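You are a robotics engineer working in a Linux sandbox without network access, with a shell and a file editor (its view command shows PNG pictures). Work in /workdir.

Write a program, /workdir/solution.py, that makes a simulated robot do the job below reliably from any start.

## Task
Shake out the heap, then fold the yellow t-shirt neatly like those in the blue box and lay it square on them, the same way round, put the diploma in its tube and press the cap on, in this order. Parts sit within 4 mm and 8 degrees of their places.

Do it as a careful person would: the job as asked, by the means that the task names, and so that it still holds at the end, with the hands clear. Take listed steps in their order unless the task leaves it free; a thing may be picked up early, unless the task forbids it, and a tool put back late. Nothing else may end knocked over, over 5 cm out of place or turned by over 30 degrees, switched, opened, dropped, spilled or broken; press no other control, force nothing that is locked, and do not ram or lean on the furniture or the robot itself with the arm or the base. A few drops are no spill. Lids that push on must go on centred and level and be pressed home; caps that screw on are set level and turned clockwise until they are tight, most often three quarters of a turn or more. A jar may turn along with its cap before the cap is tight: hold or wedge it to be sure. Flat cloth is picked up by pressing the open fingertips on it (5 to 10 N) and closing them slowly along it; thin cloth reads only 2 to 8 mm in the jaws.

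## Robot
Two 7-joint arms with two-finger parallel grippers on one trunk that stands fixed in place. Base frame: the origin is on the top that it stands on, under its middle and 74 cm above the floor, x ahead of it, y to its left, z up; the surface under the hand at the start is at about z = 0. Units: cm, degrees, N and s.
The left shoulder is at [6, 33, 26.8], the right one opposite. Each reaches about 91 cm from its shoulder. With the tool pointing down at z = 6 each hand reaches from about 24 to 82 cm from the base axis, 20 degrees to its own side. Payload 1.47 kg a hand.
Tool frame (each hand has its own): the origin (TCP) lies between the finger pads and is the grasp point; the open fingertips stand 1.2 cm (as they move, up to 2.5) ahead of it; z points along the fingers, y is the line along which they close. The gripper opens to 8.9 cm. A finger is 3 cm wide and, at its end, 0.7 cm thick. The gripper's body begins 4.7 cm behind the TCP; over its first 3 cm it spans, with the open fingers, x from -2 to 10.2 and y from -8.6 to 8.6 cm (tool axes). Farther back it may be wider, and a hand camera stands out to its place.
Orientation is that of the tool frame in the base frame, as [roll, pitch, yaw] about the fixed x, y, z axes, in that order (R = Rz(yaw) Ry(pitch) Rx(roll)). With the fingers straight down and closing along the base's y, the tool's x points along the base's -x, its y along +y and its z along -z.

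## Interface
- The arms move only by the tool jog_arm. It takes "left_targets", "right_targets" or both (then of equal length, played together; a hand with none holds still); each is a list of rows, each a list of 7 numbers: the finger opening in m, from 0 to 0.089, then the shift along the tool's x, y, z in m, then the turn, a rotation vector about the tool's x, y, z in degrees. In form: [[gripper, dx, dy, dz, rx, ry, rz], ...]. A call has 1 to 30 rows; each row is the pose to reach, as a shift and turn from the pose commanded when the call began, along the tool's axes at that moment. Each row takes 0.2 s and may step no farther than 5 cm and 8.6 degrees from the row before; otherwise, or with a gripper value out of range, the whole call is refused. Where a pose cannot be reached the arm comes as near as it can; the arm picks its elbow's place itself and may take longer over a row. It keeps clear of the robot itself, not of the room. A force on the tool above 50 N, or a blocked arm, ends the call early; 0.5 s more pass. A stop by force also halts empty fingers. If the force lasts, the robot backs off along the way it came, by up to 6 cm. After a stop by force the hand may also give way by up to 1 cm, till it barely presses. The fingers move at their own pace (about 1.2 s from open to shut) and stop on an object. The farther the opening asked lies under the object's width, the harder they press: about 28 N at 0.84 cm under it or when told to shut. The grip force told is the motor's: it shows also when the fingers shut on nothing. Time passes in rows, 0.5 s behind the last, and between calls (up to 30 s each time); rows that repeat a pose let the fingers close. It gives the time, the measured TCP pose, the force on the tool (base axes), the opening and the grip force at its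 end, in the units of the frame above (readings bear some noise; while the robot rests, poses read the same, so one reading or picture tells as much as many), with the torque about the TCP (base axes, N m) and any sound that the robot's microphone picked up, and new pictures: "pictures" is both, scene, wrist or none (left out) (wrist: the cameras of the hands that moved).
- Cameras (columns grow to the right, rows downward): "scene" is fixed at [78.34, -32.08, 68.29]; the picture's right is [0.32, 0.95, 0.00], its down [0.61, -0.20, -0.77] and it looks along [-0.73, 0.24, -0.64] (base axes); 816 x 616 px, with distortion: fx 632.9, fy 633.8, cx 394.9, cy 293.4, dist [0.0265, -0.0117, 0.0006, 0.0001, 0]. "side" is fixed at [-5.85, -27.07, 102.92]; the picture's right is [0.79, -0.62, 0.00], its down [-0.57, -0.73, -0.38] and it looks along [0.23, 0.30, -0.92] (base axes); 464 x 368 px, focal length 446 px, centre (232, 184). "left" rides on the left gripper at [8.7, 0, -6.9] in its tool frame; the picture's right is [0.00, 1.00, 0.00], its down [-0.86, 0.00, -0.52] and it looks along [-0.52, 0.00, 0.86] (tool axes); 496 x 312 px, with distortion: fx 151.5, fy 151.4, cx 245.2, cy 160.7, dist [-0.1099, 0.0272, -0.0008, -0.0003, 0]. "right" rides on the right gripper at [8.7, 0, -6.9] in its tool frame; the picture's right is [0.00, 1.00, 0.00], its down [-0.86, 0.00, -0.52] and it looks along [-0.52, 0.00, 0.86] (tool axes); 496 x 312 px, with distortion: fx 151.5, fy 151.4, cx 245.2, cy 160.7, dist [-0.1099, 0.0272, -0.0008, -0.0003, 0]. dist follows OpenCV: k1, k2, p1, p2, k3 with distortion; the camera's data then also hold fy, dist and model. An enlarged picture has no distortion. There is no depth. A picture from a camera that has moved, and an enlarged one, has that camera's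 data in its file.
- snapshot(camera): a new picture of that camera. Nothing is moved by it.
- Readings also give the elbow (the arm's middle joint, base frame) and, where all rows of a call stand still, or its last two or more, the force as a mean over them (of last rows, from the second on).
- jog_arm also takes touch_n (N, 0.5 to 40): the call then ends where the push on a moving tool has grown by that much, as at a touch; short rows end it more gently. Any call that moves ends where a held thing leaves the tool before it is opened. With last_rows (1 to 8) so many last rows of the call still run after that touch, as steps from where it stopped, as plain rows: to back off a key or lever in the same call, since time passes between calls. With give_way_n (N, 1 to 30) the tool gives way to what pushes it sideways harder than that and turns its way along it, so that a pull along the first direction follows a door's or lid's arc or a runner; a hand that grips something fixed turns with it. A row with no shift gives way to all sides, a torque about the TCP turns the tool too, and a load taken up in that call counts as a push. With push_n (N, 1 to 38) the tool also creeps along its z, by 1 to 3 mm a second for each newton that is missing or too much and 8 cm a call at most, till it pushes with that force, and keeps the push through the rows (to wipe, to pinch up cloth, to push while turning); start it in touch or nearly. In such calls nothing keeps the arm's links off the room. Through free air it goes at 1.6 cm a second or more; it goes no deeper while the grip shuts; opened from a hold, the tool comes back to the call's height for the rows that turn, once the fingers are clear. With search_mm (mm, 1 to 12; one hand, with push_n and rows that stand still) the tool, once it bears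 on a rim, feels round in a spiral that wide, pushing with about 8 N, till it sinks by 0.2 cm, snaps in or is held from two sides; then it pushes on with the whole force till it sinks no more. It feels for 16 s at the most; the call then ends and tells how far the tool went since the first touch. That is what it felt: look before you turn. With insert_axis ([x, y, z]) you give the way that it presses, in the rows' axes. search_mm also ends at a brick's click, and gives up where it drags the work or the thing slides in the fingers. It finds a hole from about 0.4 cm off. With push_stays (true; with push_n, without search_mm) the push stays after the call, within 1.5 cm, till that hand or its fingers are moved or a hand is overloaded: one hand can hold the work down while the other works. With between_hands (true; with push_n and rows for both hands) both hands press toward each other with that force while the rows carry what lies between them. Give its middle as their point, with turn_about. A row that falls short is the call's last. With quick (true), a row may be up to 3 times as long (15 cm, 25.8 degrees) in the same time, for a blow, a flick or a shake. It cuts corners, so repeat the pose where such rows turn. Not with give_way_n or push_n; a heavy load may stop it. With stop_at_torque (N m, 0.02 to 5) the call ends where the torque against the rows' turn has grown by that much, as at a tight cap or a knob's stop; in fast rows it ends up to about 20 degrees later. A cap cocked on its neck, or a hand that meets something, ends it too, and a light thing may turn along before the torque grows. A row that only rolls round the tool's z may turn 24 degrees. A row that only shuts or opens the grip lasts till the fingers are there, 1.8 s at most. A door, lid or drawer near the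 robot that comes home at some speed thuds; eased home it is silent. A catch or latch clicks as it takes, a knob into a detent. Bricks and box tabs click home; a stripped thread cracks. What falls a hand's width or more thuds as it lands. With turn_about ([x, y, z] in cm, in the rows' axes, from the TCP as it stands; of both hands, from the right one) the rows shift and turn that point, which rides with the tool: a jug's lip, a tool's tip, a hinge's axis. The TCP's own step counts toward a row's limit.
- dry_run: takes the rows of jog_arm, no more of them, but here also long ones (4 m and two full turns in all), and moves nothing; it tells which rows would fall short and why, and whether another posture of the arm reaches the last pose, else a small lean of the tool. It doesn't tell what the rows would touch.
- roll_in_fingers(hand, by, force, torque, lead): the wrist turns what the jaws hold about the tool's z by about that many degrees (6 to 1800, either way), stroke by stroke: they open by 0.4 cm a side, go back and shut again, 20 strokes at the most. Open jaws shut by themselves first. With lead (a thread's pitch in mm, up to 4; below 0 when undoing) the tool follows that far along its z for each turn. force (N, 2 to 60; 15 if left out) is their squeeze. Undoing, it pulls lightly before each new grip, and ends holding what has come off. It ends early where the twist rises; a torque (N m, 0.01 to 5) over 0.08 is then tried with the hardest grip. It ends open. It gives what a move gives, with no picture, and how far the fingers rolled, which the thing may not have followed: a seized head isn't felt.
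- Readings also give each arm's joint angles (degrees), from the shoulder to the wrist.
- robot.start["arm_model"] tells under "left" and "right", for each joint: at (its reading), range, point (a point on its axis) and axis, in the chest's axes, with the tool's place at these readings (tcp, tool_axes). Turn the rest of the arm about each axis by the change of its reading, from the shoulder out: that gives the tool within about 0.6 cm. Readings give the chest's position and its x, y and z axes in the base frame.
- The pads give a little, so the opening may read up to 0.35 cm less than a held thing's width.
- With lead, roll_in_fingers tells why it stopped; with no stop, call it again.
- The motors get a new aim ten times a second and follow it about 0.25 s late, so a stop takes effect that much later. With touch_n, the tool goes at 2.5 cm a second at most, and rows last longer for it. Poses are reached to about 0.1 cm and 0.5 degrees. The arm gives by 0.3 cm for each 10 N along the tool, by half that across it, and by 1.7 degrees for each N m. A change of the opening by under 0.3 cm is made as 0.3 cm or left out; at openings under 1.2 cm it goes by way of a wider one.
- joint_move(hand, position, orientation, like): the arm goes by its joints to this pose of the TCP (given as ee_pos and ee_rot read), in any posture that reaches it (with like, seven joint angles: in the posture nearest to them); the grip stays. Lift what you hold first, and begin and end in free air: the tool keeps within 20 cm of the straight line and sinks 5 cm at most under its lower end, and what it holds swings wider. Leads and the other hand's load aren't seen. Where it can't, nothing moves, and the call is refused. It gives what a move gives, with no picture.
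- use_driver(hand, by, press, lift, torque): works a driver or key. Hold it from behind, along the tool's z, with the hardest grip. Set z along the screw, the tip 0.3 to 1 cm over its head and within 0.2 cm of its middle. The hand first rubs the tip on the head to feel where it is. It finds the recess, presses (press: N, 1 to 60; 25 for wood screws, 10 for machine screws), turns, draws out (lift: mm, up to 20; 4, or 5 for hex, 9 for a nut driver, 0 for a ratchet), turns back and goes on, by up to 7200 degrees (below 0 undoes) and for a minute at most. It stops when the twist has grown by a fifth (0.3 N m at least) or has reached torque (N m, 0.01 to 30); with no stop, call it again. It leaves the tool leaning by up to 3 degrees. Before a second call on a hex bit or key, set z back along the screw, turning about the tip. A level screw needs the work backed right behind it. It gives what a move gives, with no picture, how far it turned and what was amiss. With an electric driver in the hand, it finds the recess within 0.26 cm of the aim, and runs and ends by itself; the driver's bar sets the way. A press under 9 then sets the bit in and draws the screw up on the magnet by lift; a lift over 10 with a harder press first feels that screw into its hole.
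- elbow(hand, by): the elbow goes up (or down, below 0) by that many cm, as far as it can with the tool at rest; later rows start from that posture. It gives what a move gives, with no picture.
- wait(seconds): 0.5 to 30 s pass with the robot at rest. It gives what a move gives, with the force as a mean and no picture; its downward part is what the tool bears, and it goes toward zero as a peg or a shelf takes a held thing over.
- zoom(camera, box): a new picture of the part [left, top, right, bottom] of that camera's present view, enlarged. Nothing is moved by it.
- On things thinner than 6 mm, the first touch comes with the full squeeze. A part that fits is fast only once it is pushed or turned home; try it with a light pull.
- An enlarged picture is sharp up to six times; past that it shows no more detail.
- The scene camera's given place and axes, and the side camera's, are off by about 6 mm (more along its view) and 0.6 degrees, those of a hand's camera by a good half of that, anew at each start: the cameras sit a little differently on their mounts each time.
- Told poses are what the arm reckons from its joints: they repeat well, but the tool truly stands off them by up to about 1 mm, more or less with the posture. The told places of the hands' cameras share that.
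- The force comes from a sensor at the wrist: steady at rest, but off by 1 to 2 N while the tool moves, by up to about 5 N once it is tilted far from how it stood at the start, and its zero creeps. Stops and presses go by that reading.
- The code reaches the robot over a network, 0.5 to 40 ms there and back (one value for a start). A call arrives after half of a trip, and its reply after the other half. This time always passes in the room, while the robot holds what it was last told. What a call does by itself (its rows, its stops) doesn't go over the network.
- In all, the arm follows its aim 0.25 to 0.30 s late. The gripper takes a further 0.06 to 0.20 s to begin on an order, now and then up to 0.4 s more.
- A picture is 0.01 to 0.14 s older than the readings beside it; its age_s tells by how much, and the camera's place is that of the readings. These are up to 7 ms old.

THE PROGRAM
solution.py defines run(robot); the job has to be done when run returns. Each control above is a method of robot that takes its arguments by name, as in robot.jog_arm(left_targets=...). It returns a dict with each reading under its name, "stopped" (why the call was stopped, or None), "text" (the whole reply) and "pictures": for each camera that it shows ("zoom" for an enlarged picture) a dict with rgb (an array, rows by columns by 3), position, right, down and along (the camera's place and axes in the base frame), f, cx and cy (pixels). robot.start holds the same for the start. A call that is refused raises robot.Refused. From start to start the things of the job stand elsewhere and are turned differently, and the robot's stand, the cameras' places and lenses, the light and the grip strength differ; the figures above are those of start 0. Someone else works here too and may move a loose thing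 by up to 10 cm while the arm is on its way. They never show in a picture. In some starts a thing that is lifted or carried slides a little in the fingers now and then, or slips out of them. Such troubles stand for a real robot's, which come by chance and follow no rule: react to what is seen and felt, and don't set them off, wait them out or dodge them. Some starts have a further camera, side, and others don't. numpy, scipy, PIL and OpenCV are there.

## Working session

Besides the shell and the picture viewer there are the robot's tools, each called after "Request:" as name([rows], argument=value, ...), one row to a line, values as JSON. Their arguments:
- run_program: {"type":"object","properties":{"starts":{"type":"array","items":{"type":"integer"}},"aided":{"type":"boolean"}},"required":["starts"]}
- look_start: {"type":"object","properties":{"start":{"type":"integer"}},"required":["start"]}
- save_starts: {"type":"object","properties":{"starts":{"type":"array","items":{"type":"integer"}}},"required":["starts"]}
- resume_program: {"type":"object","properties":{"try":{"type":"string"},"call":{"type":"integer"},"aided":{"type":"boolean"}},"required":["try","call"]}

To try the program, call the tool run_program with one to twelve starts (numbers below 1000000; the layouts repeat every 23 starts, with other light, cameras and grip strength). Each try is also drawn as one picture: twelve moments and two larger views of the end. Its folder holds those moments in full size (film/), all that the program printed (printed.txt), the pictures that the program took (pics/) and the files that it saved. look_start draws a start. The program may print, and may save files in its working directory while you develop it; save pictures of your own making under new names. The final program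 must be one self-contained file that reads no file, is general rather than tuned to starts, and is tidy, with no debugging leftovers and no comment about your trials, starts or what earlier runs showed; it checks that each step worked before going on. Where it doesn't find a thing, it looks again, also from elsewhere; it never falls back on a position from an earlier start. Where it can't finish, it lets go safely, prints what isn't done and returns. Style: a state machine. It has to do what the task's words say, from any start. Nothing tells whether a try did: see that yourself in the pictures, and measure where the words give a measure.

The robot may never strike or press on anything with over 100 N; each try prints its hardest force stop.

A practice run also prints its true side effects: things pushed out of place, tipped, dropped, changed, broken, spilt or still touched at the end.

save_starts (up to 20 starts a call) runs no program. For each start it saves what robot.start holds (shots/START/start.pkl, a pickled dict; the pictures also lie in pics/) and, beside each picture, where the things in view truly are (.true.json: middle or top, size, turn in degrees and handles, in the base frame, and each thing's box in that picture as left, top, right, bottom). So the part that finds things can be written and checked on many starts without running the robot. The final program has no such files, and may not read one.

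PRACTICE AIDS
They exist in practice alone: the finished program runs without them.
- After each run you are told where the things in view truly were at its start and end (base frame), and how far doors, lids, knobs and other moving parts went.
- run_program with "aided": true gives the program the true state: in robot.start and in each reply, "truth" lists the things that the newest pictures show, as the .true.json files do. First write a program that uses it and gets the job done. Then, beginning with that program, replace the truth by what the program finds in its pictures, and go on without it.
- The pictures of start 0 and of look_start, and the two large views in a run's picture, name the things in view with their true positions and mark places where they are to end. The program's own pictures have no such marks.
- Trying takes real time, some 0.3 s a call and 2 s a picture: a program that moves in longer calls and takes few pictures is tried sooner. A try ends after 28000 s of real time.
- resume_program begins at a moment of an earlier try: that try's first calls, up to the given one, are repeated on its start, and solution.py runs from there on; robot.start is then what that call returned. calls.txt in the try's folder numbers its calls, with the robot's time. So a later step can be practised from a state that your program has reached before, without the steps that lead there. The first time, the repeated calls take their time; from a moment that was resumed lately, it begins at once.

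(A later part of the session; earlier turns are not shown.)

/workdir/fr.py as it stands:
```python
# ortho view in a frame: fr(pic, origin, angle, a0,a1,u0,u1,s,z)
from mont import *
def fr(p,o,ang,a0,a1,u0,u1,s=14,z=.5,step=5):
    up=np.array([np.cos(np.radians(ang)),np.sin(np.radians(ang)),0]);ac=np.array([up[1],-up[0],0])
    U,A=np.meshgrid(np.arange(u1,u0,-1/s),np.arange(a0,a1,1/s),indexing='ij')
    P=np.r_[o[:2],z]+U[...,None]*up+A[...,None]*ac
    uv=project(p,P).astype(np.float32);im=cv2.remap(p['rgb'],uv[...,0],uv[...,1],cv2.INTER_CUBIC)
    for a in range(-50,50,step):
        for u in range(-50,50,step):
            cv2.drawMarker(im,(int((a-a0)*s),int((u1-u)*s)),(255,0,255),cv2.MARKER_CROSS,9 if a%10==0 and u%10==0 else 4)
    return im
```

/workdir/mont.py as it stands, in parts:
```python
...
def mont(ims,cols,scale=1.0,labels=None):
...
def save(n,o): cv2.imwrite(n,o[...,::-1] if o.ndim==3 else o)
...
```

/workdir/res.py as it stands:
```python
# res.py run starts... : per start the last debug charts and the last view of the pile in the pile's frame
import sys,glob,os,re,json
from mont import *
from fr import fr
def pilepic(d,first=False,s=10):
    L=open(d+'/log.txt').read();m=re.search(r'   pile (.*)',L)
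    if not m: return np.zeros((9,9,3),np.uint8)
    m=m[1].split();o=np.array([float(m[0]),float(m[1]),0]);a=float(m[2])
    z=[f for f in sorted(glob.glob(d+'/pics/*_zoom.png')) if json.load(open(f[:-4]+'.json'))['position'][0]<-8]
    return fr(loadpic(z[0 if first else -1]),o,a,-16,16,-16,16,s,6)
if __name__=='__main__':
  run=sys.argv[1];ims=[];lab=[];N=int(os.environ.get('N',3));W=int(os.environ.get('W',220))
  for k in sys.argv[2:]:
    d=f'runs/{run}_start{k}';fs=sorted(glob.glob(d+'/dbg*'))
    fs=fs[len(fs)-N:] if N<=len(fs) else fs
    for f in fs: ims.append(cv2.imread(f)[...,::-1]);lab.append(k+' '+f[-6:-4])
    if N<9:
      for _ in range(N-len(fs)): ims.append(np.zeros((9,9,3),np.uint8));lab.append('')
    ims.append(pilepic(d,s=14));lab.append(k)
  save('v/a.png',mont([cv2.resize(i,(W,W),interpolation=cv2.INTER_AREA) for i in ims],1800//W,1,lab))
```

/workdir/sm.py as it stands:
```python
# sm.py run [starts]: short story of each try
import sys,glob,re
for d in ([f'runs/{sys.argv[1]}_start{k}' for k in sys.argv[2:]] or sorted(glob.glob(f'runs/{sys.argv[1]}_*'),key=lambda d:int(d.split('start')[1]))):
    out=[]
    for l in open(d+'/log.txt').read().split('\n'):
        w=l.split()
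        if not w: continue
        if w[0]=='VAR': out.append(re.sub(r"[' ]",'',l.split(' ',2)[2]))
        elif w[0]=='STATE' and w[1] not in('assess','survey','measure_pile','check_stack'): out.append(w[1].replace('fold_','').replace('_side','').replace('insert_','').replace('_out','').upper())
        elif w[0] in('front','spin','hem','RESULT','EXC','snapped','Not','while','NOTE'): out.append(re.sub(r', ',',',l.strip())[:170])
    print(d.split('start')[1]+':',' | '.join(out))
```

Request:
run_program(starts=[0,1,2,3,4,5,6,7,8,9,10,12], aided=true)

```text
start 0: the program ran to its end; ended at 308 s after 153 calls; force stops 0; side effects: none; picture: runs/020_start0/film.png
truly, at the start (base frame, cm): yellow t-shirt middle [17.8, -11.0, 3.2], its own corners (two of the hem, then the upper outer ends) [[9.9, -11.5, 0.2], [17.1, -10.6, 0.1], [22.7, -20.8, 0.1], [12.3, -3.3, 0.1]], the middle of its top edge [26.2, -13.2, 0.5], 20% lying open; rolled diploma middle [41.0, -18.4, 8.0], turned 0.0 degrees; gold tube cap middle [41.0, -26.9, 1.6], turned 0.0 degrees; blue diploma tube middle [41.0, -9.9, 8.5], turned 0.0 degrees; diploma board middle [41.0, -17.9, 2.3], turned 0.0 degrees
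truly, at the end (base frame, cm): yellow t-shirt middle [-23.1, -11.9, 5.9], its own corners (two of the hem, then the upper outer ends) [[-33.4, -8.2, 5.4], [-21.2, 0.3, 5.7], [-24.7, -6.9, 5.3], [-21.9, -5.9, 6.6]], the middle of its top edge [-27.4, -1.7, 4.8], 29% lying open; rolled diploma middle [41.2, -9.9, 8.4], turned 1.0 degrees; gold tube cap middle [41.1, -9.9, 16.1], turned 1.0 degrees; blue diploma tube middle [41.1, -9.9, 8.5], turned 1.0 degrees; tea towel middle [34.2, 29.1, 2.5], its own corners [[36.4, 26.7, 0.2], [31.9, 42.9, 0.0], [39.6, 34.8, 0.9], [39.0, 15.1, 0.1]], 17% lying open; diploma board middle [41.0, -17.9, 2.3], turned 0.0 degrees

start 1: the program ran to its end; ended at 279 s after 147 calls; force stops 0; side effects: none; picture: runs/020_start1/film.png
truly, at the start (base frame, cm): yellow t-shirt middle [17.2, -12.8, 3.2], its own corners (two of the hem, then the upper outer ends) [[25.1, -12.4, 0.2], [17.9, -13.3, 0.1], [12.2, -3.0, 0.1], [22.7, -20.5, 0.1]], the middle of its top edge [8.8, -10.6, 0.5], 20% lying open; rolled diploma middle [41.0, -18.4, 8.0], turned 0.0 degrees; gold tube cap middle [41.0, -26.9, 1.6], turned 0.0 degrees; blue diploma tube middle [41.0, -9.9, 8.5], turned 0.0 degrees; diploma board middle [41.0, -17.9, 2.3], turned 0.0 degrees
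truly, at the end (base frame, cm): yellow t-shirt middle [-23.5, -13.3, 6.3], its own corners (two of the hem, then the upper outer ends) [[-31.6, -9.0, 6.0], [-24.2, -3.7, 5.3], [-27.9, -11.2, 6.8], [-22.7, -7.8, 6.2]], the middle of its top edge [-26.7, -2.0, 4.7], 26% lying open; rolled diploma middle [41.0, -9.9, 8.4], turned 21.0 degrees; gold tube cap middle [41.1, -9.9, 16.1], turned 2.0 degrees; blue diploma tube middle [41.1, -9.9, 8.5], turned 2.0 degrees; tea towel middle [34.2, 29.2, 2.5], its own corners [[36.4, 26.7, 0.2], [31.9, 42.9, 0.0], [39.7, 34.9, 1.1], [39.0, 15.1, 0.1]], 17% lying open; diploma board middle [41.0, -17.9, 2.3], turned 0.0 degrees

start 2: the program ran to its end; ended at 276 s after 148 calls; force stops 0; side effects: leavers diploma broken; picture: runs/020_start2/film.png
truly, at the start (base frame, cm): yellow t-shirt middle [17.2, -12.8, 3.2], its own corners (two of the hem, then the upper outer ends) [[25.1, -12.4, 0.2], [17.9, -13.3, 0.1], [12.2, -3.0, 0.1], [22.7, -20.5, 0.1]], the middle of its top edge [8.8, -10.6, 0.5], 20% lying open; rolled diploma middle [41.0, -18.4, 8.0], turned 0.0 degrees; gold tube cap middle [41.0, -26.9, 1.6], turned 0.0 degrees; blue diploma tube middle [41.0, -9.9, 8.5], turned 0.0 degrees; diploma board middle [41.0, -17.9, 2.3], turned 0.0 degrees
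truly, at the end (base frame, cm): yellow t-shirt middle [-23.7, -18.4, 6.1], its own corners (two of the hem, then the upper outer ends) [[-31.3, -9.3, 5.4], [-23.9, -9.5, 6.7], [-26.7, -15.3, 5.6], [-23.2, -14.8, 7.0]], the middle of its top edge [-27.6, -8.7, 5.5], 26% lying open; rolled diploma middle [40.9, -10.0, 8.4], turned 0.0 degrees; gold tube cap middle [40.9, -9.9, 16.1], turned 2.0 degrees; blue diploma tube middle [40.9, -9.9, 8.5], turned 1.0 degrees; tea towel middle [34.2, 29.2, 2.5], its own corners [[36.4, 26.7, 0.2], [31.9, 42.9, 0.0], [39.7, 35.0, 1.2], [39.0, 15.2, 0.1]], 17% lying open; diploma board middle [41.0, -17.9, 2.3], turned 0.0 degrees

start 3: the program ran to its end; ended at 273 s after 145 calls; force stops 0; side effects: none; picture: runs/020_start3/film.png
truly, at the start (base frame, cm): yellow t-shirt middle [17.2, -12.8, 3.2], its own corners (two of the hem, then the upper outer ends) [[25.1, -12.4, 0.2], [17.9, -13.3, 0.1], [12.2, -3.0, 0.1], [22.7, -20.5, 0.1]], the middle of its top edge [8.8, -10.6, 0.5], 20% lying open; rolled diploma middle [41.0, -18.4, 8.0], turned 0.0 degrees; gold tube cap middle [41.0, -26.9, 1.6], turned 0.0 degrees; blue diploma tube middle [41.0, -9.9, 8.5], turned 0.0 degrees; diploma board middle [41.0, -17.9, 2.3], turned 0.0 degrees
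truly, at the end (base frame, cm): yellow t-shirt middle [-23.5, -19.6, 6.2], its own corners (two of the hem, then the upper outer ends) [[-25.1, -10.2, 6.0], [-16.4, -10.7, 5.1], [-24.6, -15.7, 5.6], [-20.7, -16.7, 6.7]], the middle of its top edge [-21.8, -9.2, 4.7], 26% lying open; rolled diploma middle [41.1, -9.8, 8.4], turned 0.0 degrees; gold tube cap middle [41.1, -9.9, 16.1], turned 2.0 degrees; blue diploma tube middle [41.1, -9.9, 8.5], turned 1.0 degrees; tea towel middle [34.1, 29.2, 2.6], its own corners [[36.4, 26.7, 0.2], [31.9, 42.9, 0.0], [39.7, 35.0, 1.3], [39.0, 15.1, 0.1]], 17% lying open; diploma board middle [41.0, -17.9, 2.3], turned 0.0 degrees

start 4: the program ran to its end; ended at 277 s after 143 calls; force stops 0; side effects: none; picture: runs/020_start4/film.png
truly, at the start (base frame, cm): yellow t-shirt middle [17.8, -11.0, 3.2], its own corners (two of the hem, then the upper outer ends) [[9.9, -11.5, 0.2], [17.1, -10.6, 0.1], [22.7, -20.8, 0.1], [12.3, -3.3, 0.1]], the middle of its top edge [26.2, -13.2, 0.5], 20% lying open; rolled diploma middle [41.0, -18.4, 8.0], turned 0.0 degrees; gold tube cap middle [41.0, -26.9, 1.6], turned 0.0 degrees; blue diploma tube middle [41.0, -9.9, 8.5], turned 0.0 degrees; diploma board middle [41.0, -17.9, 2.3], turned 0.0 degrees
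truly, at the end (base frame, cm): yellow t-shirt middle [-22.9, -14.8, 6.3], its own corners (two of the hem, then the upper outer ends) [[-26.7, -7.6, 5.9], [-20.1, -6.0, 5.5], [-27.3, -11.9, 6.8], [-24.4, -10.7, 6.7]], the middle of its top edge [-28.6, -5.1, 4.7], 26% lying open; rolled diploma middle [41.0, -9.9, 8.4], turned 0.0 degrees; gold tube cap middle [41.1, -9.9, 16.1], turned 1.0 degrees; blue diploma tube middle [41.1, -9.9, 8.5], turned 1.0 degrees; tea towel middle [34.2, 29.2, 2.6], its own corners [[36.4, 26.7, 0.2], [31.9, 42.9, 0.0], [39.6, 35.0, 0.8], [39.0, 15.1, 0.1]], 17% lying open; diploma board middle [41.0, -17.9, 2.3], turned 0.0 degrees

start 5: the program ran to its end; ended at 561 s after 299 calls; force stops 0; side effects: leavers tee is still touched; picture: runs/020_start5/film.png
truly, at the start (base frame, cm): yellow t-shirt middle [17.8, -11.0, 3.2], its own corners (two of the hem, then the upper outer ends) [[9.9, -11.5, 0.2], [17.1, -10.6, 0.1], [22.7, -20.8, 0.1], [12.3, -3.3, 0.1]], the middle of its top edge [26.2, -13.2, 0.5], 20% lying open; rolled diploma middle [41.0, -18.4, 8.0], turned 0.0 degrees; gold tube cap middle [41.0, -26.9, 1.6], turned 0.0 degrees; blue diploma tube middle [41.0, -9.9, 8.5], turned 0.0 degrees; diploma board middle [41.0, -17.9, 2.3], turned 0.0 degrees
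truly, at the end (base frame, cm): yellow t-shirt middle [39.2, 11.9, 6.4], its own corners (two of the hem, then the upper outer ends) [[44.9, 21.3, 28.8], [35.0, 20.9, 2.0], [31.4, -3.2, 0.1], [46.4, 10.6, 0.5]], the middle of its top edge [32.1, 0.3, 1.7], 25% lying open; rolled diploma middle [41.0, -10.1, 8.4], turned 0.0 degrees; gold tube cap middle [41.1, -9.9, 16.1], turned 2.0 degrees; blue diploma tube middle [41.1, -9.9, 8.5], turned 1.0 degrees; diploma board middle [41.0, -17.9, 2.3], turned 0.0 degrees; tea towel middle [34.4, 29.3, 2.3], its own corners [[36.4, 26.7, 0.2], [31.9, 42.9, 0.0], [39.9, 36.6, 0.1], [40.6, 16.9, 0.1]], 17% lying open

start 6: the program ran to its end; ended at 369 s after 179 calls; force stops 0; side effects: none; picture: runs/020_start6/film.png
truly, at the start (base frame, cm): yellow t-shirt middle [17.2, -12.8, 3.2], its own corners (two of the hem, then the upper outer ends) [[25.1, -12.4, 0.2], [17.9, -13.3, 0.1], [12.2, -3.0, 0.1], [22.7, -20.5, 0.1]], the middle of its top edge [8.8, -10.6, 0.5], 20% lying open; rolled diploma middle [41.0, -18.4, 8.0], turned 0.0 degrees; gold tube cap middle [41.0, -26.9, 1.6], turned 0.0 degrees; blue diploma tube middle [41.0, -9.9, 8.5], turned 0.0 degrees; diploma board middle [41.0, -17.9, 2.3], turned 0.0 degrees
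truly, at the end (base frame, cm): yellow t-shirt middle [-26.4, -17.8, 6.1], its own corners (two of the hem, then the upper outer ends) [[-27.2, -8.1, 5.5], [-21.0, -9.5, 5.1], [-29.0, -11.5, 5.4], [-23.4, -14.2, 6.0]], the middle of its top edge [-24.6, -6.8, 4.7], 25% lying open; rolled diploma middle [41.0, -9.8, 8.4], turned 3.0 degrees; gold tube cap middle [41.1, -9.9, 16.1], turned 3.0 degrees; blue diploma tube middle [41.1, -9.9, 8.5], turned 3.0 degrees; tea towel middle [34.2, 29.3, 2.5], its own corners [[36.4, 26.7, 0.2], [31.9, 42.9, 0.0], [39.7, 35.0, 0.8], [38.3, 15.4, 0.1]], 17% lying open; diploma board middle [41.0, -17.9, 2.3], turned 0.0 degrees

start 7: the program ran to its end; ended at 830 s after 342 calls; force stops 0; side effects: none; picture: runs/020_start7/film.png
truly, at the start (base frame, cm): yellow t-shirt middle [17.8, -11.0, 3.2], its own corners (two of the hem, then the upper outer ends) [[9.9, -11.5, 0.2], [17.1, -10.6, 0.1], [22.7, -20.8, 0.1], [12.3, -3.3, 0.1]], the middle of its top edge [26.2, -13.2, 0.5], 20% lying open; rolled diploma middle [41.0, -18.4, 8.0], turned 0.0 degrees; gold tube cap middle [41.0, -26.9, 1.6], turned 0.0 degrees; blue diploma tube middle [41.0, -9.9, 8.5], turned 0.0 degrees; diploma board middle [41.0, -17.9, 2.3], turned 0.0 degrees
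truly, at the end (base frame, cm): yellow t-shirt middle [-23.3, -18.0, 6.4], its own corners (two of the hem, then the upper outer ends) [[-31.0, -7.9, 6.5], [-21.2, -10.3, 5.2], [-25.6, -14.9, 6.0], [-20.0, -13.4, 8.3]], the middle of its top edge [-19.6, -7.9, 4.8], 26% lying open; rolled diploma middle [41.7, -10.7, 8.4], turned 1.0 degrees; gold tube cap middle [41.7, -10.7, 16.1], turned 1.0 degrees; blue diploma tube middle [41.7, -10.7, 8.5], turned 1.0 degrees; tea towel middle [34.3, 29.1, 2.5], its own corners [[36.4, 26.7, 0.2], [31.9, 42.9, 0.0], [39.6, 34.8, 0.4], [39.2, 15.2, 0.1]], 17% lying open; diploma board middle [41.8, -18.8, 2.3], turned 0.0 degrees

start 8: the program ran to its end; ended at 437 s after 213 calls; force stops 0; side effects: none; picture: runs/020_start8/film.png
truly, at the start (base frame, cm): yellow t-shirt middle [17.2, -12.8, 3.2], its own corners (two of the hem, then the upper outer ends) [[25.1, -12.4, 0.2], [17.9, -13.3, 0.1], [12.2, -3.0, 0.1], [22.7, -20.5, 0.1]], the middle of its top edge [8.8, -10.6, 0.5], 20% lying open; rolled diploma middle [41.0, -18.4, 8.0], turned 0.0 degrees; gold tube cap middle [41.0, -26.9, 1.6], turned 0.0 degrees; blue diploma tube middle [41.0, -9.9, 8.5], turned 0.0 degrees; diploma board middle [41.0, -17.9, 2.3], turned 0.0 degrees; tea towel middle [34.2, 29.2, 2.6], its own corners [[36.4, 26.7, 0.2], [31.9, 42.9, 0.0], [39.6, 35.1, 1.2], [39.0, 15.2, 0.1]], 17% lying open
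truly, at the end (base frame, cm): yellow t-shirt middle [-26.1, -20.5, 6.6], its own corners (two of the hem, then the upper outer ends) [[-27.7, -11.5, 7.0], [-21.5, -13.3, 5.7], [-28.4, -17.4, 6.6], [-24.4, -18.5, 7.8]], the middle of its top edge [-26.3, -10.1, 4.9], 23% lying open; rolled diploma middle [41.2, -9.8, 8.4], turned 2.0 degrees; gold tube cap middle [41.1, -9.9, 16.1], turned 3.0 degrees; blue diploma tube middle [41.1, -9.9, 8.5], turned 2.0 degrees; diploma board middle [41.0, -17.9, 2.3], turned 0.0 degrees; tea towel middle [35.9, 30.4, 2.1], its own corners [[36.9, 28.0, 0.1], [30.3, 43.4, -0.3], [41.7, 38.1, 0.1], [42.1, 17.7, 0.1]], 19% lying open

start 9: the program ran to its end; ended at 828 s after 339 calls; force stops 0; side effects: none; picture: runs/020_start9/film.png
truly, at the start (base frame, cm): yellow t-shirt middle [17.2, -12.8, 3.2], its own corners (two of the hem, then the upper outer ends) [[25.1, -12.4, 0.2], [17.9, -13.3, 0.1], [12.2, -3.0, 0.1], [22.7, -20.5, 0.1]], the middle of its top edge [8.8, -10.6, 0.5], 20% lying open; rolled diploma middle [41.0, -18.4, 8.0], turned 0.0 degrees; gold tube cap middle [41.0, -26.9, 1.6], turned 0.0 degrees; blue diploma tube middle [41.0, -9.9, 8.5], turned 0.0 degrees; diploma board middle [41.0, -17.9, 2.3], turned 0.0 degrees; tea towel middle [34.2, 29.2, 2.6], its own corners [[36.4, 26.7, 0.2], [31.9, 42.9, 0.0], [39.6, 35.1, 1.2], [39.0, 15.2, 0.1]], 17% lying open
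truly, at the end (base frame, cm): yellow t-shirt middle [25.2, -4.8, 1.1], its own corners (two of the hem, then the upper outer ends) [[16.4, 15.1, 0.2], [16.1, -9.8, 0.2], [27.6, -22.7, 0.1], [31.0, 12.8, 0.8]], the middle of its top edge [34.7, -11.6, 0.7], 54% lying open; rolled diploma middle [41.8, -10.5, 8.4], turned 7.0 degrees; gold tube cap middle [41.7, -10.6, 16.1], turned 1.0 degrees; blue diploma tube middle [41.7, -10.6, 8.5], turned 0.0 degrees; tea towel middle [34.2, 29.2, 2.5], its own corners [[36.4, 26.7, 0.2], [31.9, 42.9, 0.0], [39.6, 35.0, 0.9], [39.0, 15.1, 0.1]], 17% lying open; diploma board middle [41.9, -18.5, 2.3], turned 1.0 degrees

start 10: the program ran to its end; ended at 726 s after 294 calls; force stops 0; side effects: none; picture: runs/020_start10/film.png
truly, at the start (base frame, cm): yellow t-shirt middle [17.8, -11.0, 3.2], its own corners (two of the hem, then the upper outer ends) [[9.9, -11.5, 0.2], [17.1, -10.6, 0.1], [22.7, -20.8, 0.1], [12.3, -3.3, 0.1]], the middle of its top edge [26.2, -13.2, 0.5], 20% lying open; rolled diploma middle [41.0, -18.4, 8.0], turned 0.0 degrees; gold tube cap middle [41.0, -26.9, 1.6], turned 0.0 degrees; blue diploma tube middle [41.0, -9.9, 8.5], turned 0.0 degrees; diploma board middle [41.0, -17.9, 2.3], turned 0.0 degrees
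truly, at the end (base frame, cm): yellow t-shirt middle [-28.0, -13.1, 6.3], its own corners (two of the hem, then the upper outer ends) [[-34.0, -3.6, 5.3], [-21.8, -4.4, 5.3], [-23.4, -6.9, 5.8], [-25.2, -9.3, 6.9]], the middle of its top edge [-28.6, -2.7, 4.9], 26% lying open; rolled diploma middle [41.1, -9.9, 8.4], turned 2.0 degrees; gold tube cap middle [41.1, -9.9, 16.1], turned 2.0 degrees; blue diploma tube middle [41.1, -9.9, 8.5], turned 2.0 degrees; tea towel middle [34.2, 29.2, 2.5], its own corners [[36.4, 26.7, 0.2], [31.9, 42.9, 0.0], [39.7, 34.8, 0.6], [39.0, 15.1, 0.1]], 17% lying open; diploma board middle [41.0, -17.9, 2.3], turned 0.0 degrees

start 12: the program ran to its end; ended at 1091 s after 439 calls; force stops 1, the hardest at 50 N; side effects: none; picture: runs/020_start12/film.png
truly, at the start (base frame, cm): yellow t-shirt middle [17.2, -12.8, 3.2], its own corners (two of the hem, then the upper outer ends) [[25.1, -12.4, 0.2], [17.9, -13.3, 0.1], [12.2, -3.0, 0.1], [22.7, -20.5, 0.1]], the middle of its top edge [8.8, -10.6, 0.5], 20% lying open; rolled diploma middle [41.0, -18.4, 8.0], turned 0.0 degrees; gold tube cap middle [41.0, -26.9, 1.6], turned 0.0 degrees; blue diploma tube middle [41.0, -9.9, 8.5], turned 0.0 degrees; diploma board middle [41.0, -17.9, 2.3], turned 0.0 degrees
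truly, at the end (base frame, cm): yellow t-shirt middle [-25.4, -19.1, 6.4], its own corners (two of the hem, then the upper outer ends) [[-26.8, -8.0, 5.5], [-20.2, -11.9, 5.0], [-25.7, -13.1, 5.4], [-23.6, -16.3, 6.8]], the middle of its top edge [-22.1, -9.0, 4.7], 25% lying open; rolled diploma middle [41.5, -10.1, 8.4], turned 20.0 degrees; gold tube cap middle [41.6, -10.1, 16.1], turned 4.0 degrees; blue diploma tube middle [41.6, -10.1, 8.5], turned 4.0 degrees; diploma board middle [41.6, -18.0, 2.3], turned 0.0 degrees; tea towel middle [34.2, 29.1, 2.5], its own corners [[36.4, 26.7, 0.2], [31.9, 42.9, 0.0], [39.6, 34.8, 0.6], [38.9, 14.9, 0.1]], 17% lying open
```

```bash
cd /workdir; python sm.py 020 | sed 's/high:46,redraw:0,//; s/; the commanded pose is now the measured one//g; s/ | CHECK_TUBE | DIPLOMA | CHECK_TUBE | PUT_CAP_ON | snapped True False | CHECK_CAP//; s/front //g; s/\.0 / /g' | cut -c1-1300; sed -n '/STATE check_tube/,$p' runs/020_start2/log.txt | sed 's/ Q .*//' | grep -v " locate " | cut -c1-170;  N=0 W=360 python res.py 020 0 1 2 3 4 6 7 8 10 12
```

```text
0: {lean:20,rlean:5,inset:2.0,path:(23,45.5,20),second:(13,0.8),slip:0} | hem 23 2.88 280 | SHAKE | -1 40 | hem -177 0.25 730 | SPREAD | FAR | NEAR | STACK | RESULT [-0.0,-0.6,4.4,19.6,22.2,2.6,1.6,1.4,-0.1,-2.9]
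1: {lean:20,rlean:5,inset:2.5,path:(22,45,20),second:(13.5,-0.3),slip:0} | hem 29 2.58 280 | SHAKE | 1 40 | hem -1 0.27 673 | SPREAD | FAR | NEAR | STACK | RESULT [0.1,-0.1,-2.2,16.6,22.4,1.1,1.0,1.0,1.0,-2.5]
2: {lean:30,rlean:15,inset:2.0,path:(22,45,20),second:(13.5,-0.3),slip:0} | hem 28 2.45 294 | SHAKE | 1 40 | hem 2 0.53 763 | SPREAD | FAR | NEAR | STACK | RESULT [0.1,-0.4,-2.8,17.8,21.8,1.5,0.7,-0.7,-0.7,-3.5]
3: {lean:20,rlean:15,inset:2.5,path:(23,45.5,20),second:(13,0.8),slip:0} | hem 29 2.46 292 | SHAKE | 1 40 | hem 1 0.48 742 | SPREAD | FAR | NEAR | STACK | RESULT [0.1,-0.8,-1.3,17.5,21.6,1.1,1.1,-0.2,0.1,-3.2]
4: {lean:20,rlean:5,inset:2.0,path:(23,45.5,20),second:(13.5,-0.3),slip:0} | hem 12 2.86 274 | SHAKE | -1 38 | hem -178 0.27 714 | SPREAD | FAR | NEAR | STACK | RESULT [0.0,0.9,-1.6,16.7,22.2,0.9,2.4,-1.6,-1.4,-3.3]
5: {lean:30,rlean:5,inset:2.5,path:(22,45,20),second:(13.5,-0.3),slip:(shake_out,left,2)} | hem 23 2.84 286 | SHAKE | -1 41 | EXC shake_out: FORCED slip | DRAW | hem 24 2.17 478 | SHAKE | 1 47 | hem -8 2.14 636 | SHAKE | EXC shake_out: a hand fell short of its goal | hem -9 2.18 636 | SHAKE | EXC shake_out: a hand fell short of its goal | hem -9 2.18 635 | DRAW | hem -34 2.23 532 | DRAW | EXC draw_out: the cloth is not in the fingers | hem -51 1.71 471 | SHAKE | 1 42 | hem -4 1.89 560 | SHAKE | EXC shake_out: a hand fell short of its goal | hem -4 1.91 562 | SHAKE | EXC shake_out: a hand fell short of its goal | hem -4 1.9 564 | DRAW | hem -19 1.39 558 | DRAW | hem 7 1.39 499 | SHAKE | 1 47 | hem -24 1.66 648 | SPREAD | hem -87 1.27 1107 | DRAW | hem -237 1.89 575 | Not done: the t-shirt is not folded neatly on the pile
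6: {lean:20,rlean:15,inset:2.0,path:(22,45,20),second:(13,0.8),slip:(shake_out,right,2)} | hem 29 2.56 283 | SHAKE | 1 38 | EXC shake_out: FORCED slip | DRAW | hem 16 2.24 462 | SHAKE | -1 45 | hem -198 1.89 741 | SHAKE | 1 46 | hem 4 0.46 721 | SPREAD | FAR | NEAR | STACK | RESULT [0.4,-0.5,-2.1,16.8,21.8,1.7,1.1,-0.3,0.2,-2.9]
7: {lean:20,rlean:15,inset:2.5,path:(23,45.5,20),second:(13.5,-0.3),slip:(spread,left,3)} | hem 13 2.86 283 | SHAKE | -1 38 | hem -180 0.49 746 | SPREAD | EXC spread: FORCED slip | while letting go: stopped in row 10 (left hand): the arm was blocked | while letting go: stopped in row 2 (left hand): the arm was blocked (upper arm on something outside) | hem -177 2.62 294 | SHAKE | -1 45 | hem -170 1.66 819 | SPREAD | hem -87 1.56 1171 | SHAKE | -1 28 | hem -3 1.29 525 | SPREAD | hem -88 1.57 659 | DRAW | hem -158 2.28 515 | DRAW | hem -183 1.78 488 | SHAKE | -1 44 | hem -154 0.68 595 | SPREAD | EXC assess: stopped in row 4 (left hand): the arm was blocked (upper arm on something outside) | hem -259 1.12 1227 | SHAKE | -1 32 | hem -171 1.33 737 | SPREAD | FAR | NEAR | STACK | RESULT [0.6,-1.6,-2.7,17.3,23.3,2.1,2.9,-1.0,1.7,-3.7]
8: {lean:30,rlean:5,inset:2.0,path:(23,45.5,20),second:(13.5,-0.3),slip:(spread,right,1)} | hem 29 2.45 297 | SHAKE | 1 40 | hem 1 0.54 754 | SPREAD | EXC spread: FORCED slip | DRAW | hem -207 1.78 620 | SHAKE | -1 49 | hem -150 2.3 686 | SHAKE | EXC shake_out: stopped in row 7 (left hand): the arm was blocked | while letting go: stopped in row 1 (left hand): the arm was blocked (arm near the robot's body) | hem -146 2.03 802 | SHAKE | 1 44 | hem 5 1.06 923 | SPREAD | FAR | NEAR | STACK | RESULT [0.1,-0.6,-1.6,16.8,21.5,0.7,0.8,-0.3,-0.1,-3.3]
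9: {lean:20,rlean:5,inset:2.5,path:(22,45,20),second:(13,0.8),slip:(fold_near_side,right,0)} | hem 28 2.49 289 | SHAKE | 1 38 | hem 6 0.55 702 | SPREAD | FAR | NEAR | EXC fold_near_side: FORCED slip | hem 4 3.19 483 | DRAW | hem 0 2.66 542 | DRAW | hem 8 2.38 551 | SHAKE | -1 41 | hem -150 1.44 615 | SPREAD | hem 1 2.17 1195 | SHAKE | 1 31 | hem 7 0.93 690 | SPREAD | hem -82 1.08 1169 | SHAKE | -1 31 | hem -184 1.46 760 | SPREAD | hem -86 1.12 1154 | SHAKE | -1 31 | hem -189 1.12 796 | SPREAD | hem -88 0.5 1169 | SHAKE | -1 32 | hem -183 0.99 815 | SPREAD | hem -81 1.18 1214 | SHAKE | -1 31 | hem -182 1.02 798 | Not done: the t-shirt is not folded neatly on the pile
10: {lean:20,rlean:15,inset:2.0,path:(22,45,20),second:(13.5,-0.3),slip:(stack,left,1)} | hem 10 2.89 279 | SHAKE | -1 40 | hem -177 0.38 737 | SPREAD | FAR | NEAR | STACK | EXC stack: FORCED slip | DRAW | hem -1 2.42 363 | SHAKE | -1 26 | hem 17 1.7 439 | SHAKE | -1 41 | hem -187 1.09 642 | SPREAD | hem 73 1.58 1236 | SHAKE | -1 32 | hem -181 0.68 737 | SPREAD | FAR | NEAR | STACK | EXC check_stack: no clear way for the arms | while letting go: no clear way for the arms | EXC check_stack: no clear way for the arms | while letting go: no clear way for the arms | RESULT [0.1,0.5,5.2,18.2,22.0,1.5,1.8,0.1,-0.6,-3.4]
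12: {lean:30,rlean:15,inset:2.5,path:(23,45.5,20),second:(13.5,-0.3),slip:(stack,right,0)} | hem 28 2.43 298 | SHAKE | 1 38 | hem 4 0.56 753 | SPREAD | FAR | NEAR | STACK | EXC stack: FORCED slip | DRAW | hem -189 2.49 410 | SHAKE | 1 28 | hem -174 1.98 537 | SHAKE | -1 43 | hem -162 1.84 504 | SHAKE | -1 47 | hem -195 1.09 572 | SPREAD | EXC spread: stopped in row 12 (right hand): the force on the tool passed its limit at 50 N (the readings are from after the stop); the commanded pose is now the measured  | while letting go: stopped in row 3 (left hand): the arm was blocked (upper arm on something outside) | hem -196 1.34 585 | SPREAD | hem -85 1.09 1160 | SHAKE | -1 30 | hem 0 1.45 824 | SPREAD | hem -82 1.03 1056 | DRAW | hem -156 2.39 356 | DRAW | hem -160 1.93 498 | SHAKE | -1 48 | hem -204 0.9 602 | SPREAD | hem -84 1.59 1190 | SHAKE | -1 31 | hem -169 1.92 608 | DRAW | hem -163 2.55 580 | DRAW | hem -181 2.11 624 | SHAKE | 1 44 | hem 4 0.34 815 | SPREAD | FAR | NEAR | STACK | RESULT [0.2,-0.4,0.5,17.1,22.5,1.2,1.0,0.8,0.8,-3.5]
STATE check_tube
   truth 0.26 8.7 [[-31.3,-9.3,5.4],[-23.9,-9.5,6.7],[-26.7,-15.3,5.6],[-23.2,-14.8,7.0]] [-27.6,-8.7,5.5] [[-29.1,-29.9,6.7],[-13.1,-23.8,6.0],[-18.2,-6.5,6.1],[-35.5,-1
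   truth 0.26 8.7 [[-31.3,-9.3,5.4],[-23.9,-9.5,6.7],[-26.7,-15.3,5.6],[-23.2,-14.8,7.0]] [-27.6,-8.7,5.5] [[-29.1,-29.9,6.7],[-13.1,-23.8,6.0],[-18.2,-6.5,6.1],[-35.5,-1
   located tube [40.57, -9.7, 16.3] [41.49, -10.07, 16.3]
STATE insert_diploma
   truth 0.26 8.7 [[-31.3,-9.3,5.4],[-23.9,-9.5,6.7],[-26.7,-15.3,5.6],[-23.2,-14.8,7.0]] [-27.6,-8.7,5.5] [[-29.1,-29.9,6.7],[-13.1,-23.8,6.0],[-18.2,-6.5,6.1],[-35.5,-1
   truth 0.26 8.7 [[-31.3,-9.3,5.4],[-23.9,-9.5,6.7],[-26.7,-15.3,5.6],[-23.2,-14.8,7.0]] [-27.6,-8.7,5.5] [[-29.1,-29.9,6.7],[-13.1,-23.8,6.0],[-18.2,-6.5,6.1],[-35.5,-1
   located diploma [41.57, -18.49, 15.4] [40.49, -18.11, 15.4]
[218.4|2274] take r:[41.5,-18.0,20.3] [165,0,0] F[-0.2,-0.2,-0.1] w8.88 <0 3.3>  
[220.2|2276] take r:[41.1,-18.3,17.0] [120,0,0] F[-0.3,-0.2,0.3] w4.48   
[222.4|2281] take r:[41.1,-18.4,13.0] [120,0,0] F[0.1,0.1,0.0] w4.48   
[224.7|2286] take r:[41.1,-18.4,13.0] [120,0,0] F[-0.2,0.0,0.4] w2.44   
[227.7|2294] take r:[41.0,-9.7,31.2] [120,0,0] F[-0.4,-0.2,0.1] w2.40   
[228.4|2296] insert_diploma r:[41.0,-9.9,30.2] [120,0,0] F[-0.3,-0.1,0.3] w2.40   
[230.6|2301] insert_diploma r:[41.0,-9.9,26.3] [120,0,0] F[0.0,0.1,0.5] w2.40   
[235.0|2312] insert_diploma r:[41.0,-9.9,16.6] [120,0,0] F[-0.1,-0.2,0.3] w2.40   
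[236.4|2316] insert_diploma r:[41.0,-9.9,16.6] [120,0,0] F[-0.2,-0.1,0.1] w4.52   
[237.3|2317] insert_diploma r:[41.0,-9.9,21.8] [120,0,0] F[-0.1,-0.4,-0.1] w4.52   
STATE check_tube
   truth 0.26 8.7 [[-31.3,-9.3,5.4],[-23.9,-9.5,6.7],[-26.7,-15.3,5.6],[-23.2,-14.8,7.0]] [-27.6,-8.7,5.5] [[-29.1,-29.9,6.7],[-13.1,-23.8,6.0],[-18.2,-6.5,6.1],[-35.5,-1
   truth 0.26 8.7 [[-31.3,-9.3,5.4],[-23.9,-9.5,6.7],[-26.7,-15.3,5.6],[-23.2,-14.8,7.0]] [-27.6,-8.7,5.5] [[-29.1,-29.9,6.7],[-13.1,-23.8,6.0],[-18.2,-6.5,6.1],[-35.5,-1
   located tube [40.78, -9.38, 16.3] [41.2, -10.34, 16.3]
STATE put_cap_on
   truth 0.26 8.7 [[-31.3,-9.3,5.4],[-23.9,-9.5,6.7],[-26.7,-15.3,5.6],[-23.2,-14.8,7.0]] [-27.6,-8.7,5.5] [[-29.1,-29.9,6.7],[-13.1,-23.8,6.0],[-18.2,-6.5,6.1],[-35.5,-1
   truth 0.26 8.7 [[-31.3,-9.3,5.4],[-23.9,-9.5,6.7],[-26.7,-15.3,5.6],[-23.2,-14.8,7.0]] [-27.6,-8.7,5.5] [[-29.1,-29.9,6.7],[-13.1,-23.8,6.0],[-18.2,-6.5,6.1],[-35.5,-1
   located cap [41.24, -27.32, 2.5] [40.7, -26.24, 2.5]
[252.9|2353] take r:[41.0,-26.8,5.1] [120,0,0] F[0.3,0.2,0.3] w6.24 <0 3.2>  
[255.1|2356] take r:[40.9,-26.8,0.9] [120,0,0] F[-0.5,0.0,0.1] w6.24   
[256.9|2360] take r:[40.9,-26.8,0.9] [120,0,0] F[-0.3,0.0,0.3] w4.36   
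[260.6|2369] take r:[41.0,-9.8,19.3] [120,0,0] F[-0.1,-0.4,-0.1] w4.36   
[261.4|2371] put_cap_on r:[41.0,-9.8,17.8] [120,0,0] F[-0.2,0.1,0.2] w4.36   
[263.9|2378] put_cap_on r:[41.0,-9.8,15.5] [120,0,0] F[0.0,-0.1,1.2] w4.36  stopped in row 10 (right hand): touch 
[266.5|2385] press r:[41.3,-9.5,14.8] [120,0,0] F[-3.4,-2.4,23.3] w4.40 MISS0.8   
   snapped True False
[268.5|2391] put_cap_on r:[41.2,-9.6,14.8] [120,0,0] F[-0.3,-0.1,0.0] w6.48   
[269.5|2393] put_cap_on r:[41.0,-9.9,19.5] [120,0,0] F[-0.1,0.1,0.1] w6.48 MISS1.3   
[270.3|2394] put_cap_on r:[41.1,-9.5,20.7] [120,0,0] F[-0.1,-0.1,0.0] w6.48   
STATE check_cap
[271.6|2396] cap_height r:[41.0,-9.9,20.4] [120,0,0] F[0.0,0.0,0.1] w1.44 <0 3.3>  
[274.9|2401] cap_height r:[41.1,-9.9,17.1] [120,0,0] F[-0.1,-0.3,0.8] w1.44  stopped in row 14 (right hand): touch 
[276.1|2403] check_cap r:[41.0,-9.9,28.3] [120,0,0] F[-0.1,0.1,-0.1] w1.44   
```

View /workdir/v/a.png

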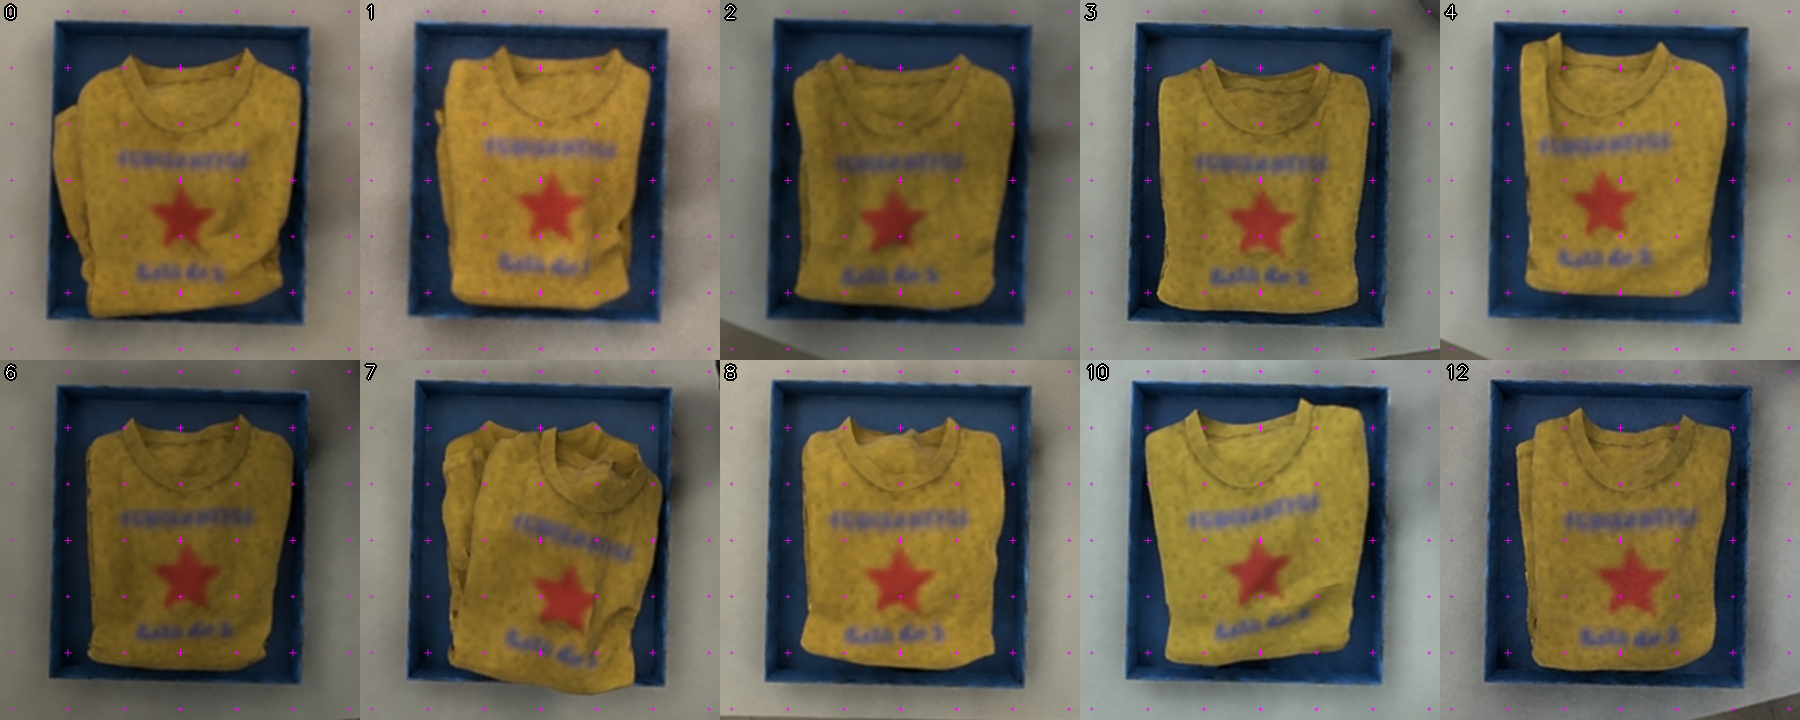

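```bash
cd /workdir && cat > seq.py <<'EOF'
# seq.py run W start:first-last ...
import sys,glob
from mont import *
ims=[];lab=[];W=int(sys.argv[2])
for a in sys.argv[3:]:
    k,r=a.split(':')
    for part in r.split(','):
        lo,hi=(part.split('-')*2)[:2] if '-' not in part else part.split('-')
        for i in range(int(lo),int(hi)+1):
            im=cv2.imread(f'runs/{sys.argv[1]}_start{k}/dbg_{i:02d}.png')
            if im is not None: ims.append(cv2.resize(im[...,::-1],(W,W),interpolation=cv2.INTER_AREA));lab.append(f'{k} {i}')
save('v/a.png',mont(ims,1800//W,1,lab))
EOF
python seq.py 020 200 5:2,3,6-8,11-15 6:2-5 7:3-11 8:3-7 9:4-12 10:6-11 12:6-19 2>/dev/null
for k in 5 7 8 12 10; do echo "== $k"; grep -B2 -E "^(EXC|while)" runs/020_start$k/log.txt | grep -v -E "truth|^--|^EXC|^while|^STATE" | sed 's/; the commanded.*//; s/ F\[[^]]*\]//g; s/stopped in row//; s/the arm was blocked/BL/' | grep -E "MISS[0-9.]{3}|BL|limit|refused" | cut -c1-250 | head -7; done
```

```text
== 5
[107.6|1333] pinch l:[29.8,7.4,10.0] [-41,0,0] w4.00 MISS9.4 r:[13.9,-25.7,11.8] [-6,19,9] w4.05 MISS10.3 <0 2.1>   Q [28,-15,20,150,7,44,1] [26,-56,9,171,9,85,33]
[108.6|1336] pinch l:[29.8,7.4,3.8] [-41,0,0] w4.00 MISS3.2 r:[13.8,-25.9,8.3] [-7,24,5] w4.05 MISS6.8    Q [26,-4,21,154,3,30,4] [23,-47,4,174,9,77,28]
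[130.0|1375] pinch l:[29.8,7.6,9.9] [-42,0,0] w4.00 MISS9.3 r:[13.9,-25.3,12.1] [-8,19,8] w3.96 MISS10.5 <0 2.1>   Q [29,-15,18,151,6,44,0] [18,-58,16,171,14,87,29]
[131.1|1378] pinch l:[29.7,7.5,5.3] [-42,0,0] w4.00 MISS4.7 r:[13.8,-25.7,8.1] [-10,25,3] w3.96 MISS6.5    Q [28,-7,20,153,4,34,2] [15,-47,12,174,16,78,24]
[270.6|2441] pinch l:[24.7,3.0,10.0] [-50,0,0] w3.96 MISS9.4 r:[9.5,-24.0,12.4] [162,26,29] w4.05 MISS10.3 <1 1.7>   Q [33,-14,26,149,8,44,1] [20,-38,36,161,18,92,-126]
[271.6|2444] pinch l:[24.7,3.0,5.3] [-50,0,0] w3.96 MISS4.7 r:[9.5,-24.1,8.2] [167,30,22] w4.05 MISS6.1    Q [32,-6,27,152,5,34,4] [19,-33,32,167,20,82,-136]
[299.4|2492] pinch l:[24.7,3.0,9.9] [-50,0,0] w3.96 MISS9.3 r:[9.5,-24.0,12.4] [162,26,28] w4.00 MISS10.3 <1 1.7>   Q [32,-14,26,149,9,44,1] [19,-39,37,161,18,92,-127]
== 7
[106.2|1336] put_back l:[8.7,12.3,46.8] [-27,28,-17] w0.00 r:[33.6,-0.2,46.7] [154,13,-9] w0.29   10 (left hand): BL  Q [-34,45,135,97,3,124,87] [44,1,-5,72,17,110,-110]
[112.8|1393] look l:[8.7,11.1,47.1] [-27,28,-17] w2.48 <1 2.8> stopped (left hand): BL  Q [-32,43,133,95,3,124,86]
[115.2|1398] look l:[9.4,10.5,46.0] [-27,28,-18] w2.48 r:[33.8,-1.0,44.9] [154,11,-8] w2.81   2 (left hand): BL (upper arm on something outside)  Q [-32,44,132,96,2,124,85] [44,-1,-4,78,13,106,-111]
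[499.6|5089] look l:[28.6,12.3,28.2] [-40,7,-15] w2.52 r:[30.6,-13.5,28.6] [85,5,-22] w2.52   4 (left hand): BL (upper arm on something outside)  Q [-88,24,144,121,-16,96,21] [17,-8,0,116,-156,-72,105]
== 8
[144.9|1470] pinch l:[38.9,21.5,2.1] [-44,-23,4] w1.43 r:[14.2,-8.5,0.5] [-44,0,0] w1.29   7 (left hand): BL  Q [-28,-5,54,173,8,-12,-26] [24,-20,59,169,39,27,89]
[149.1|1539] open_up l:[38.9,21.8,2.1] [-44,-22,4] w3.91 r:[14.2,-8.5,0.4] [-44,0,0] w3.77   1 (left hand): BL (arm near the robot's body)  Q [-28,-6,54,173,8,-11,-26] [24,-20,59,169,39,27,89]
== 12
[361.8|4053] lay l:[4.9,-21.5,1.7] [-8,5,20] w0.35 r:[38.3,-19.0,3.3] [193,-43,5] w0.32   12 (right hand): the force on the tool passed its limit at 50 N (the readings are from after the stop)  Q [64,25,23,130,-21,8,97] [24,-6,9,164,-117,28,-48]
[384.0|4329] open_up l:[24.3,17.7,9.4] [-101,4,-5] w2.85 r:[17.4,-6.4,9.4] [78,-2,-5] w2.85   3 (left hand): BL (upper arm on something outside)  Q [58,-34,-19,164,-14,56,-49] [42,-34,28,166,24,42,-29]
== 10
   refused [{'l': [-22.0, -18.0, 19.0], 'r': [-37.0, -19.0, 24.0]}, {'l': [10.0, -14.0, 26.0]}, {'r': [-37.0, -15.0, 28.0], 'l': [26.0, -14.0, 26.0]}, {'r': [-26.0, -17.0, 30.0], 'l': [44.0, 22.0, 28.0]}]
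   refused [{'l': [-22.0, -18.0, 19.0], 'r': [-37.0, -19.0, 24.0]}, {'l': [10.0, -14.0, 26.0]}, {'r': [4.0, -14.0, 33.0]}, {'r': [9.0, -7.0, 38.0], 'l': [26.0, -15.0, 26.0]}]
   refused [{'l': [-22.0, -18.0, 19.0], 'r': [-37.0, -19.0, 24.0]}, {'l': [10.0, -14.0, 26.0]}, {'r': [-37.0, -15.0, 28.0], 'l': [26.0, -14.0, 26.0]}, {'r': [-26.0, -17.0, 30.0], 'l': [44.0, 22.0, 28.0]}]
   refused [{'l': [-22.0, -18.0, 19.0], 'r': [-38.0, -19.0, 24.0]}, {'l': [10.0, -14.0, 26.0]}, {'r': [4.0, -14.0, 33.0]}, {'r': [9.0, -7.0, 38.0], 'l': [26.0, -15.0, 26.0]}]
```

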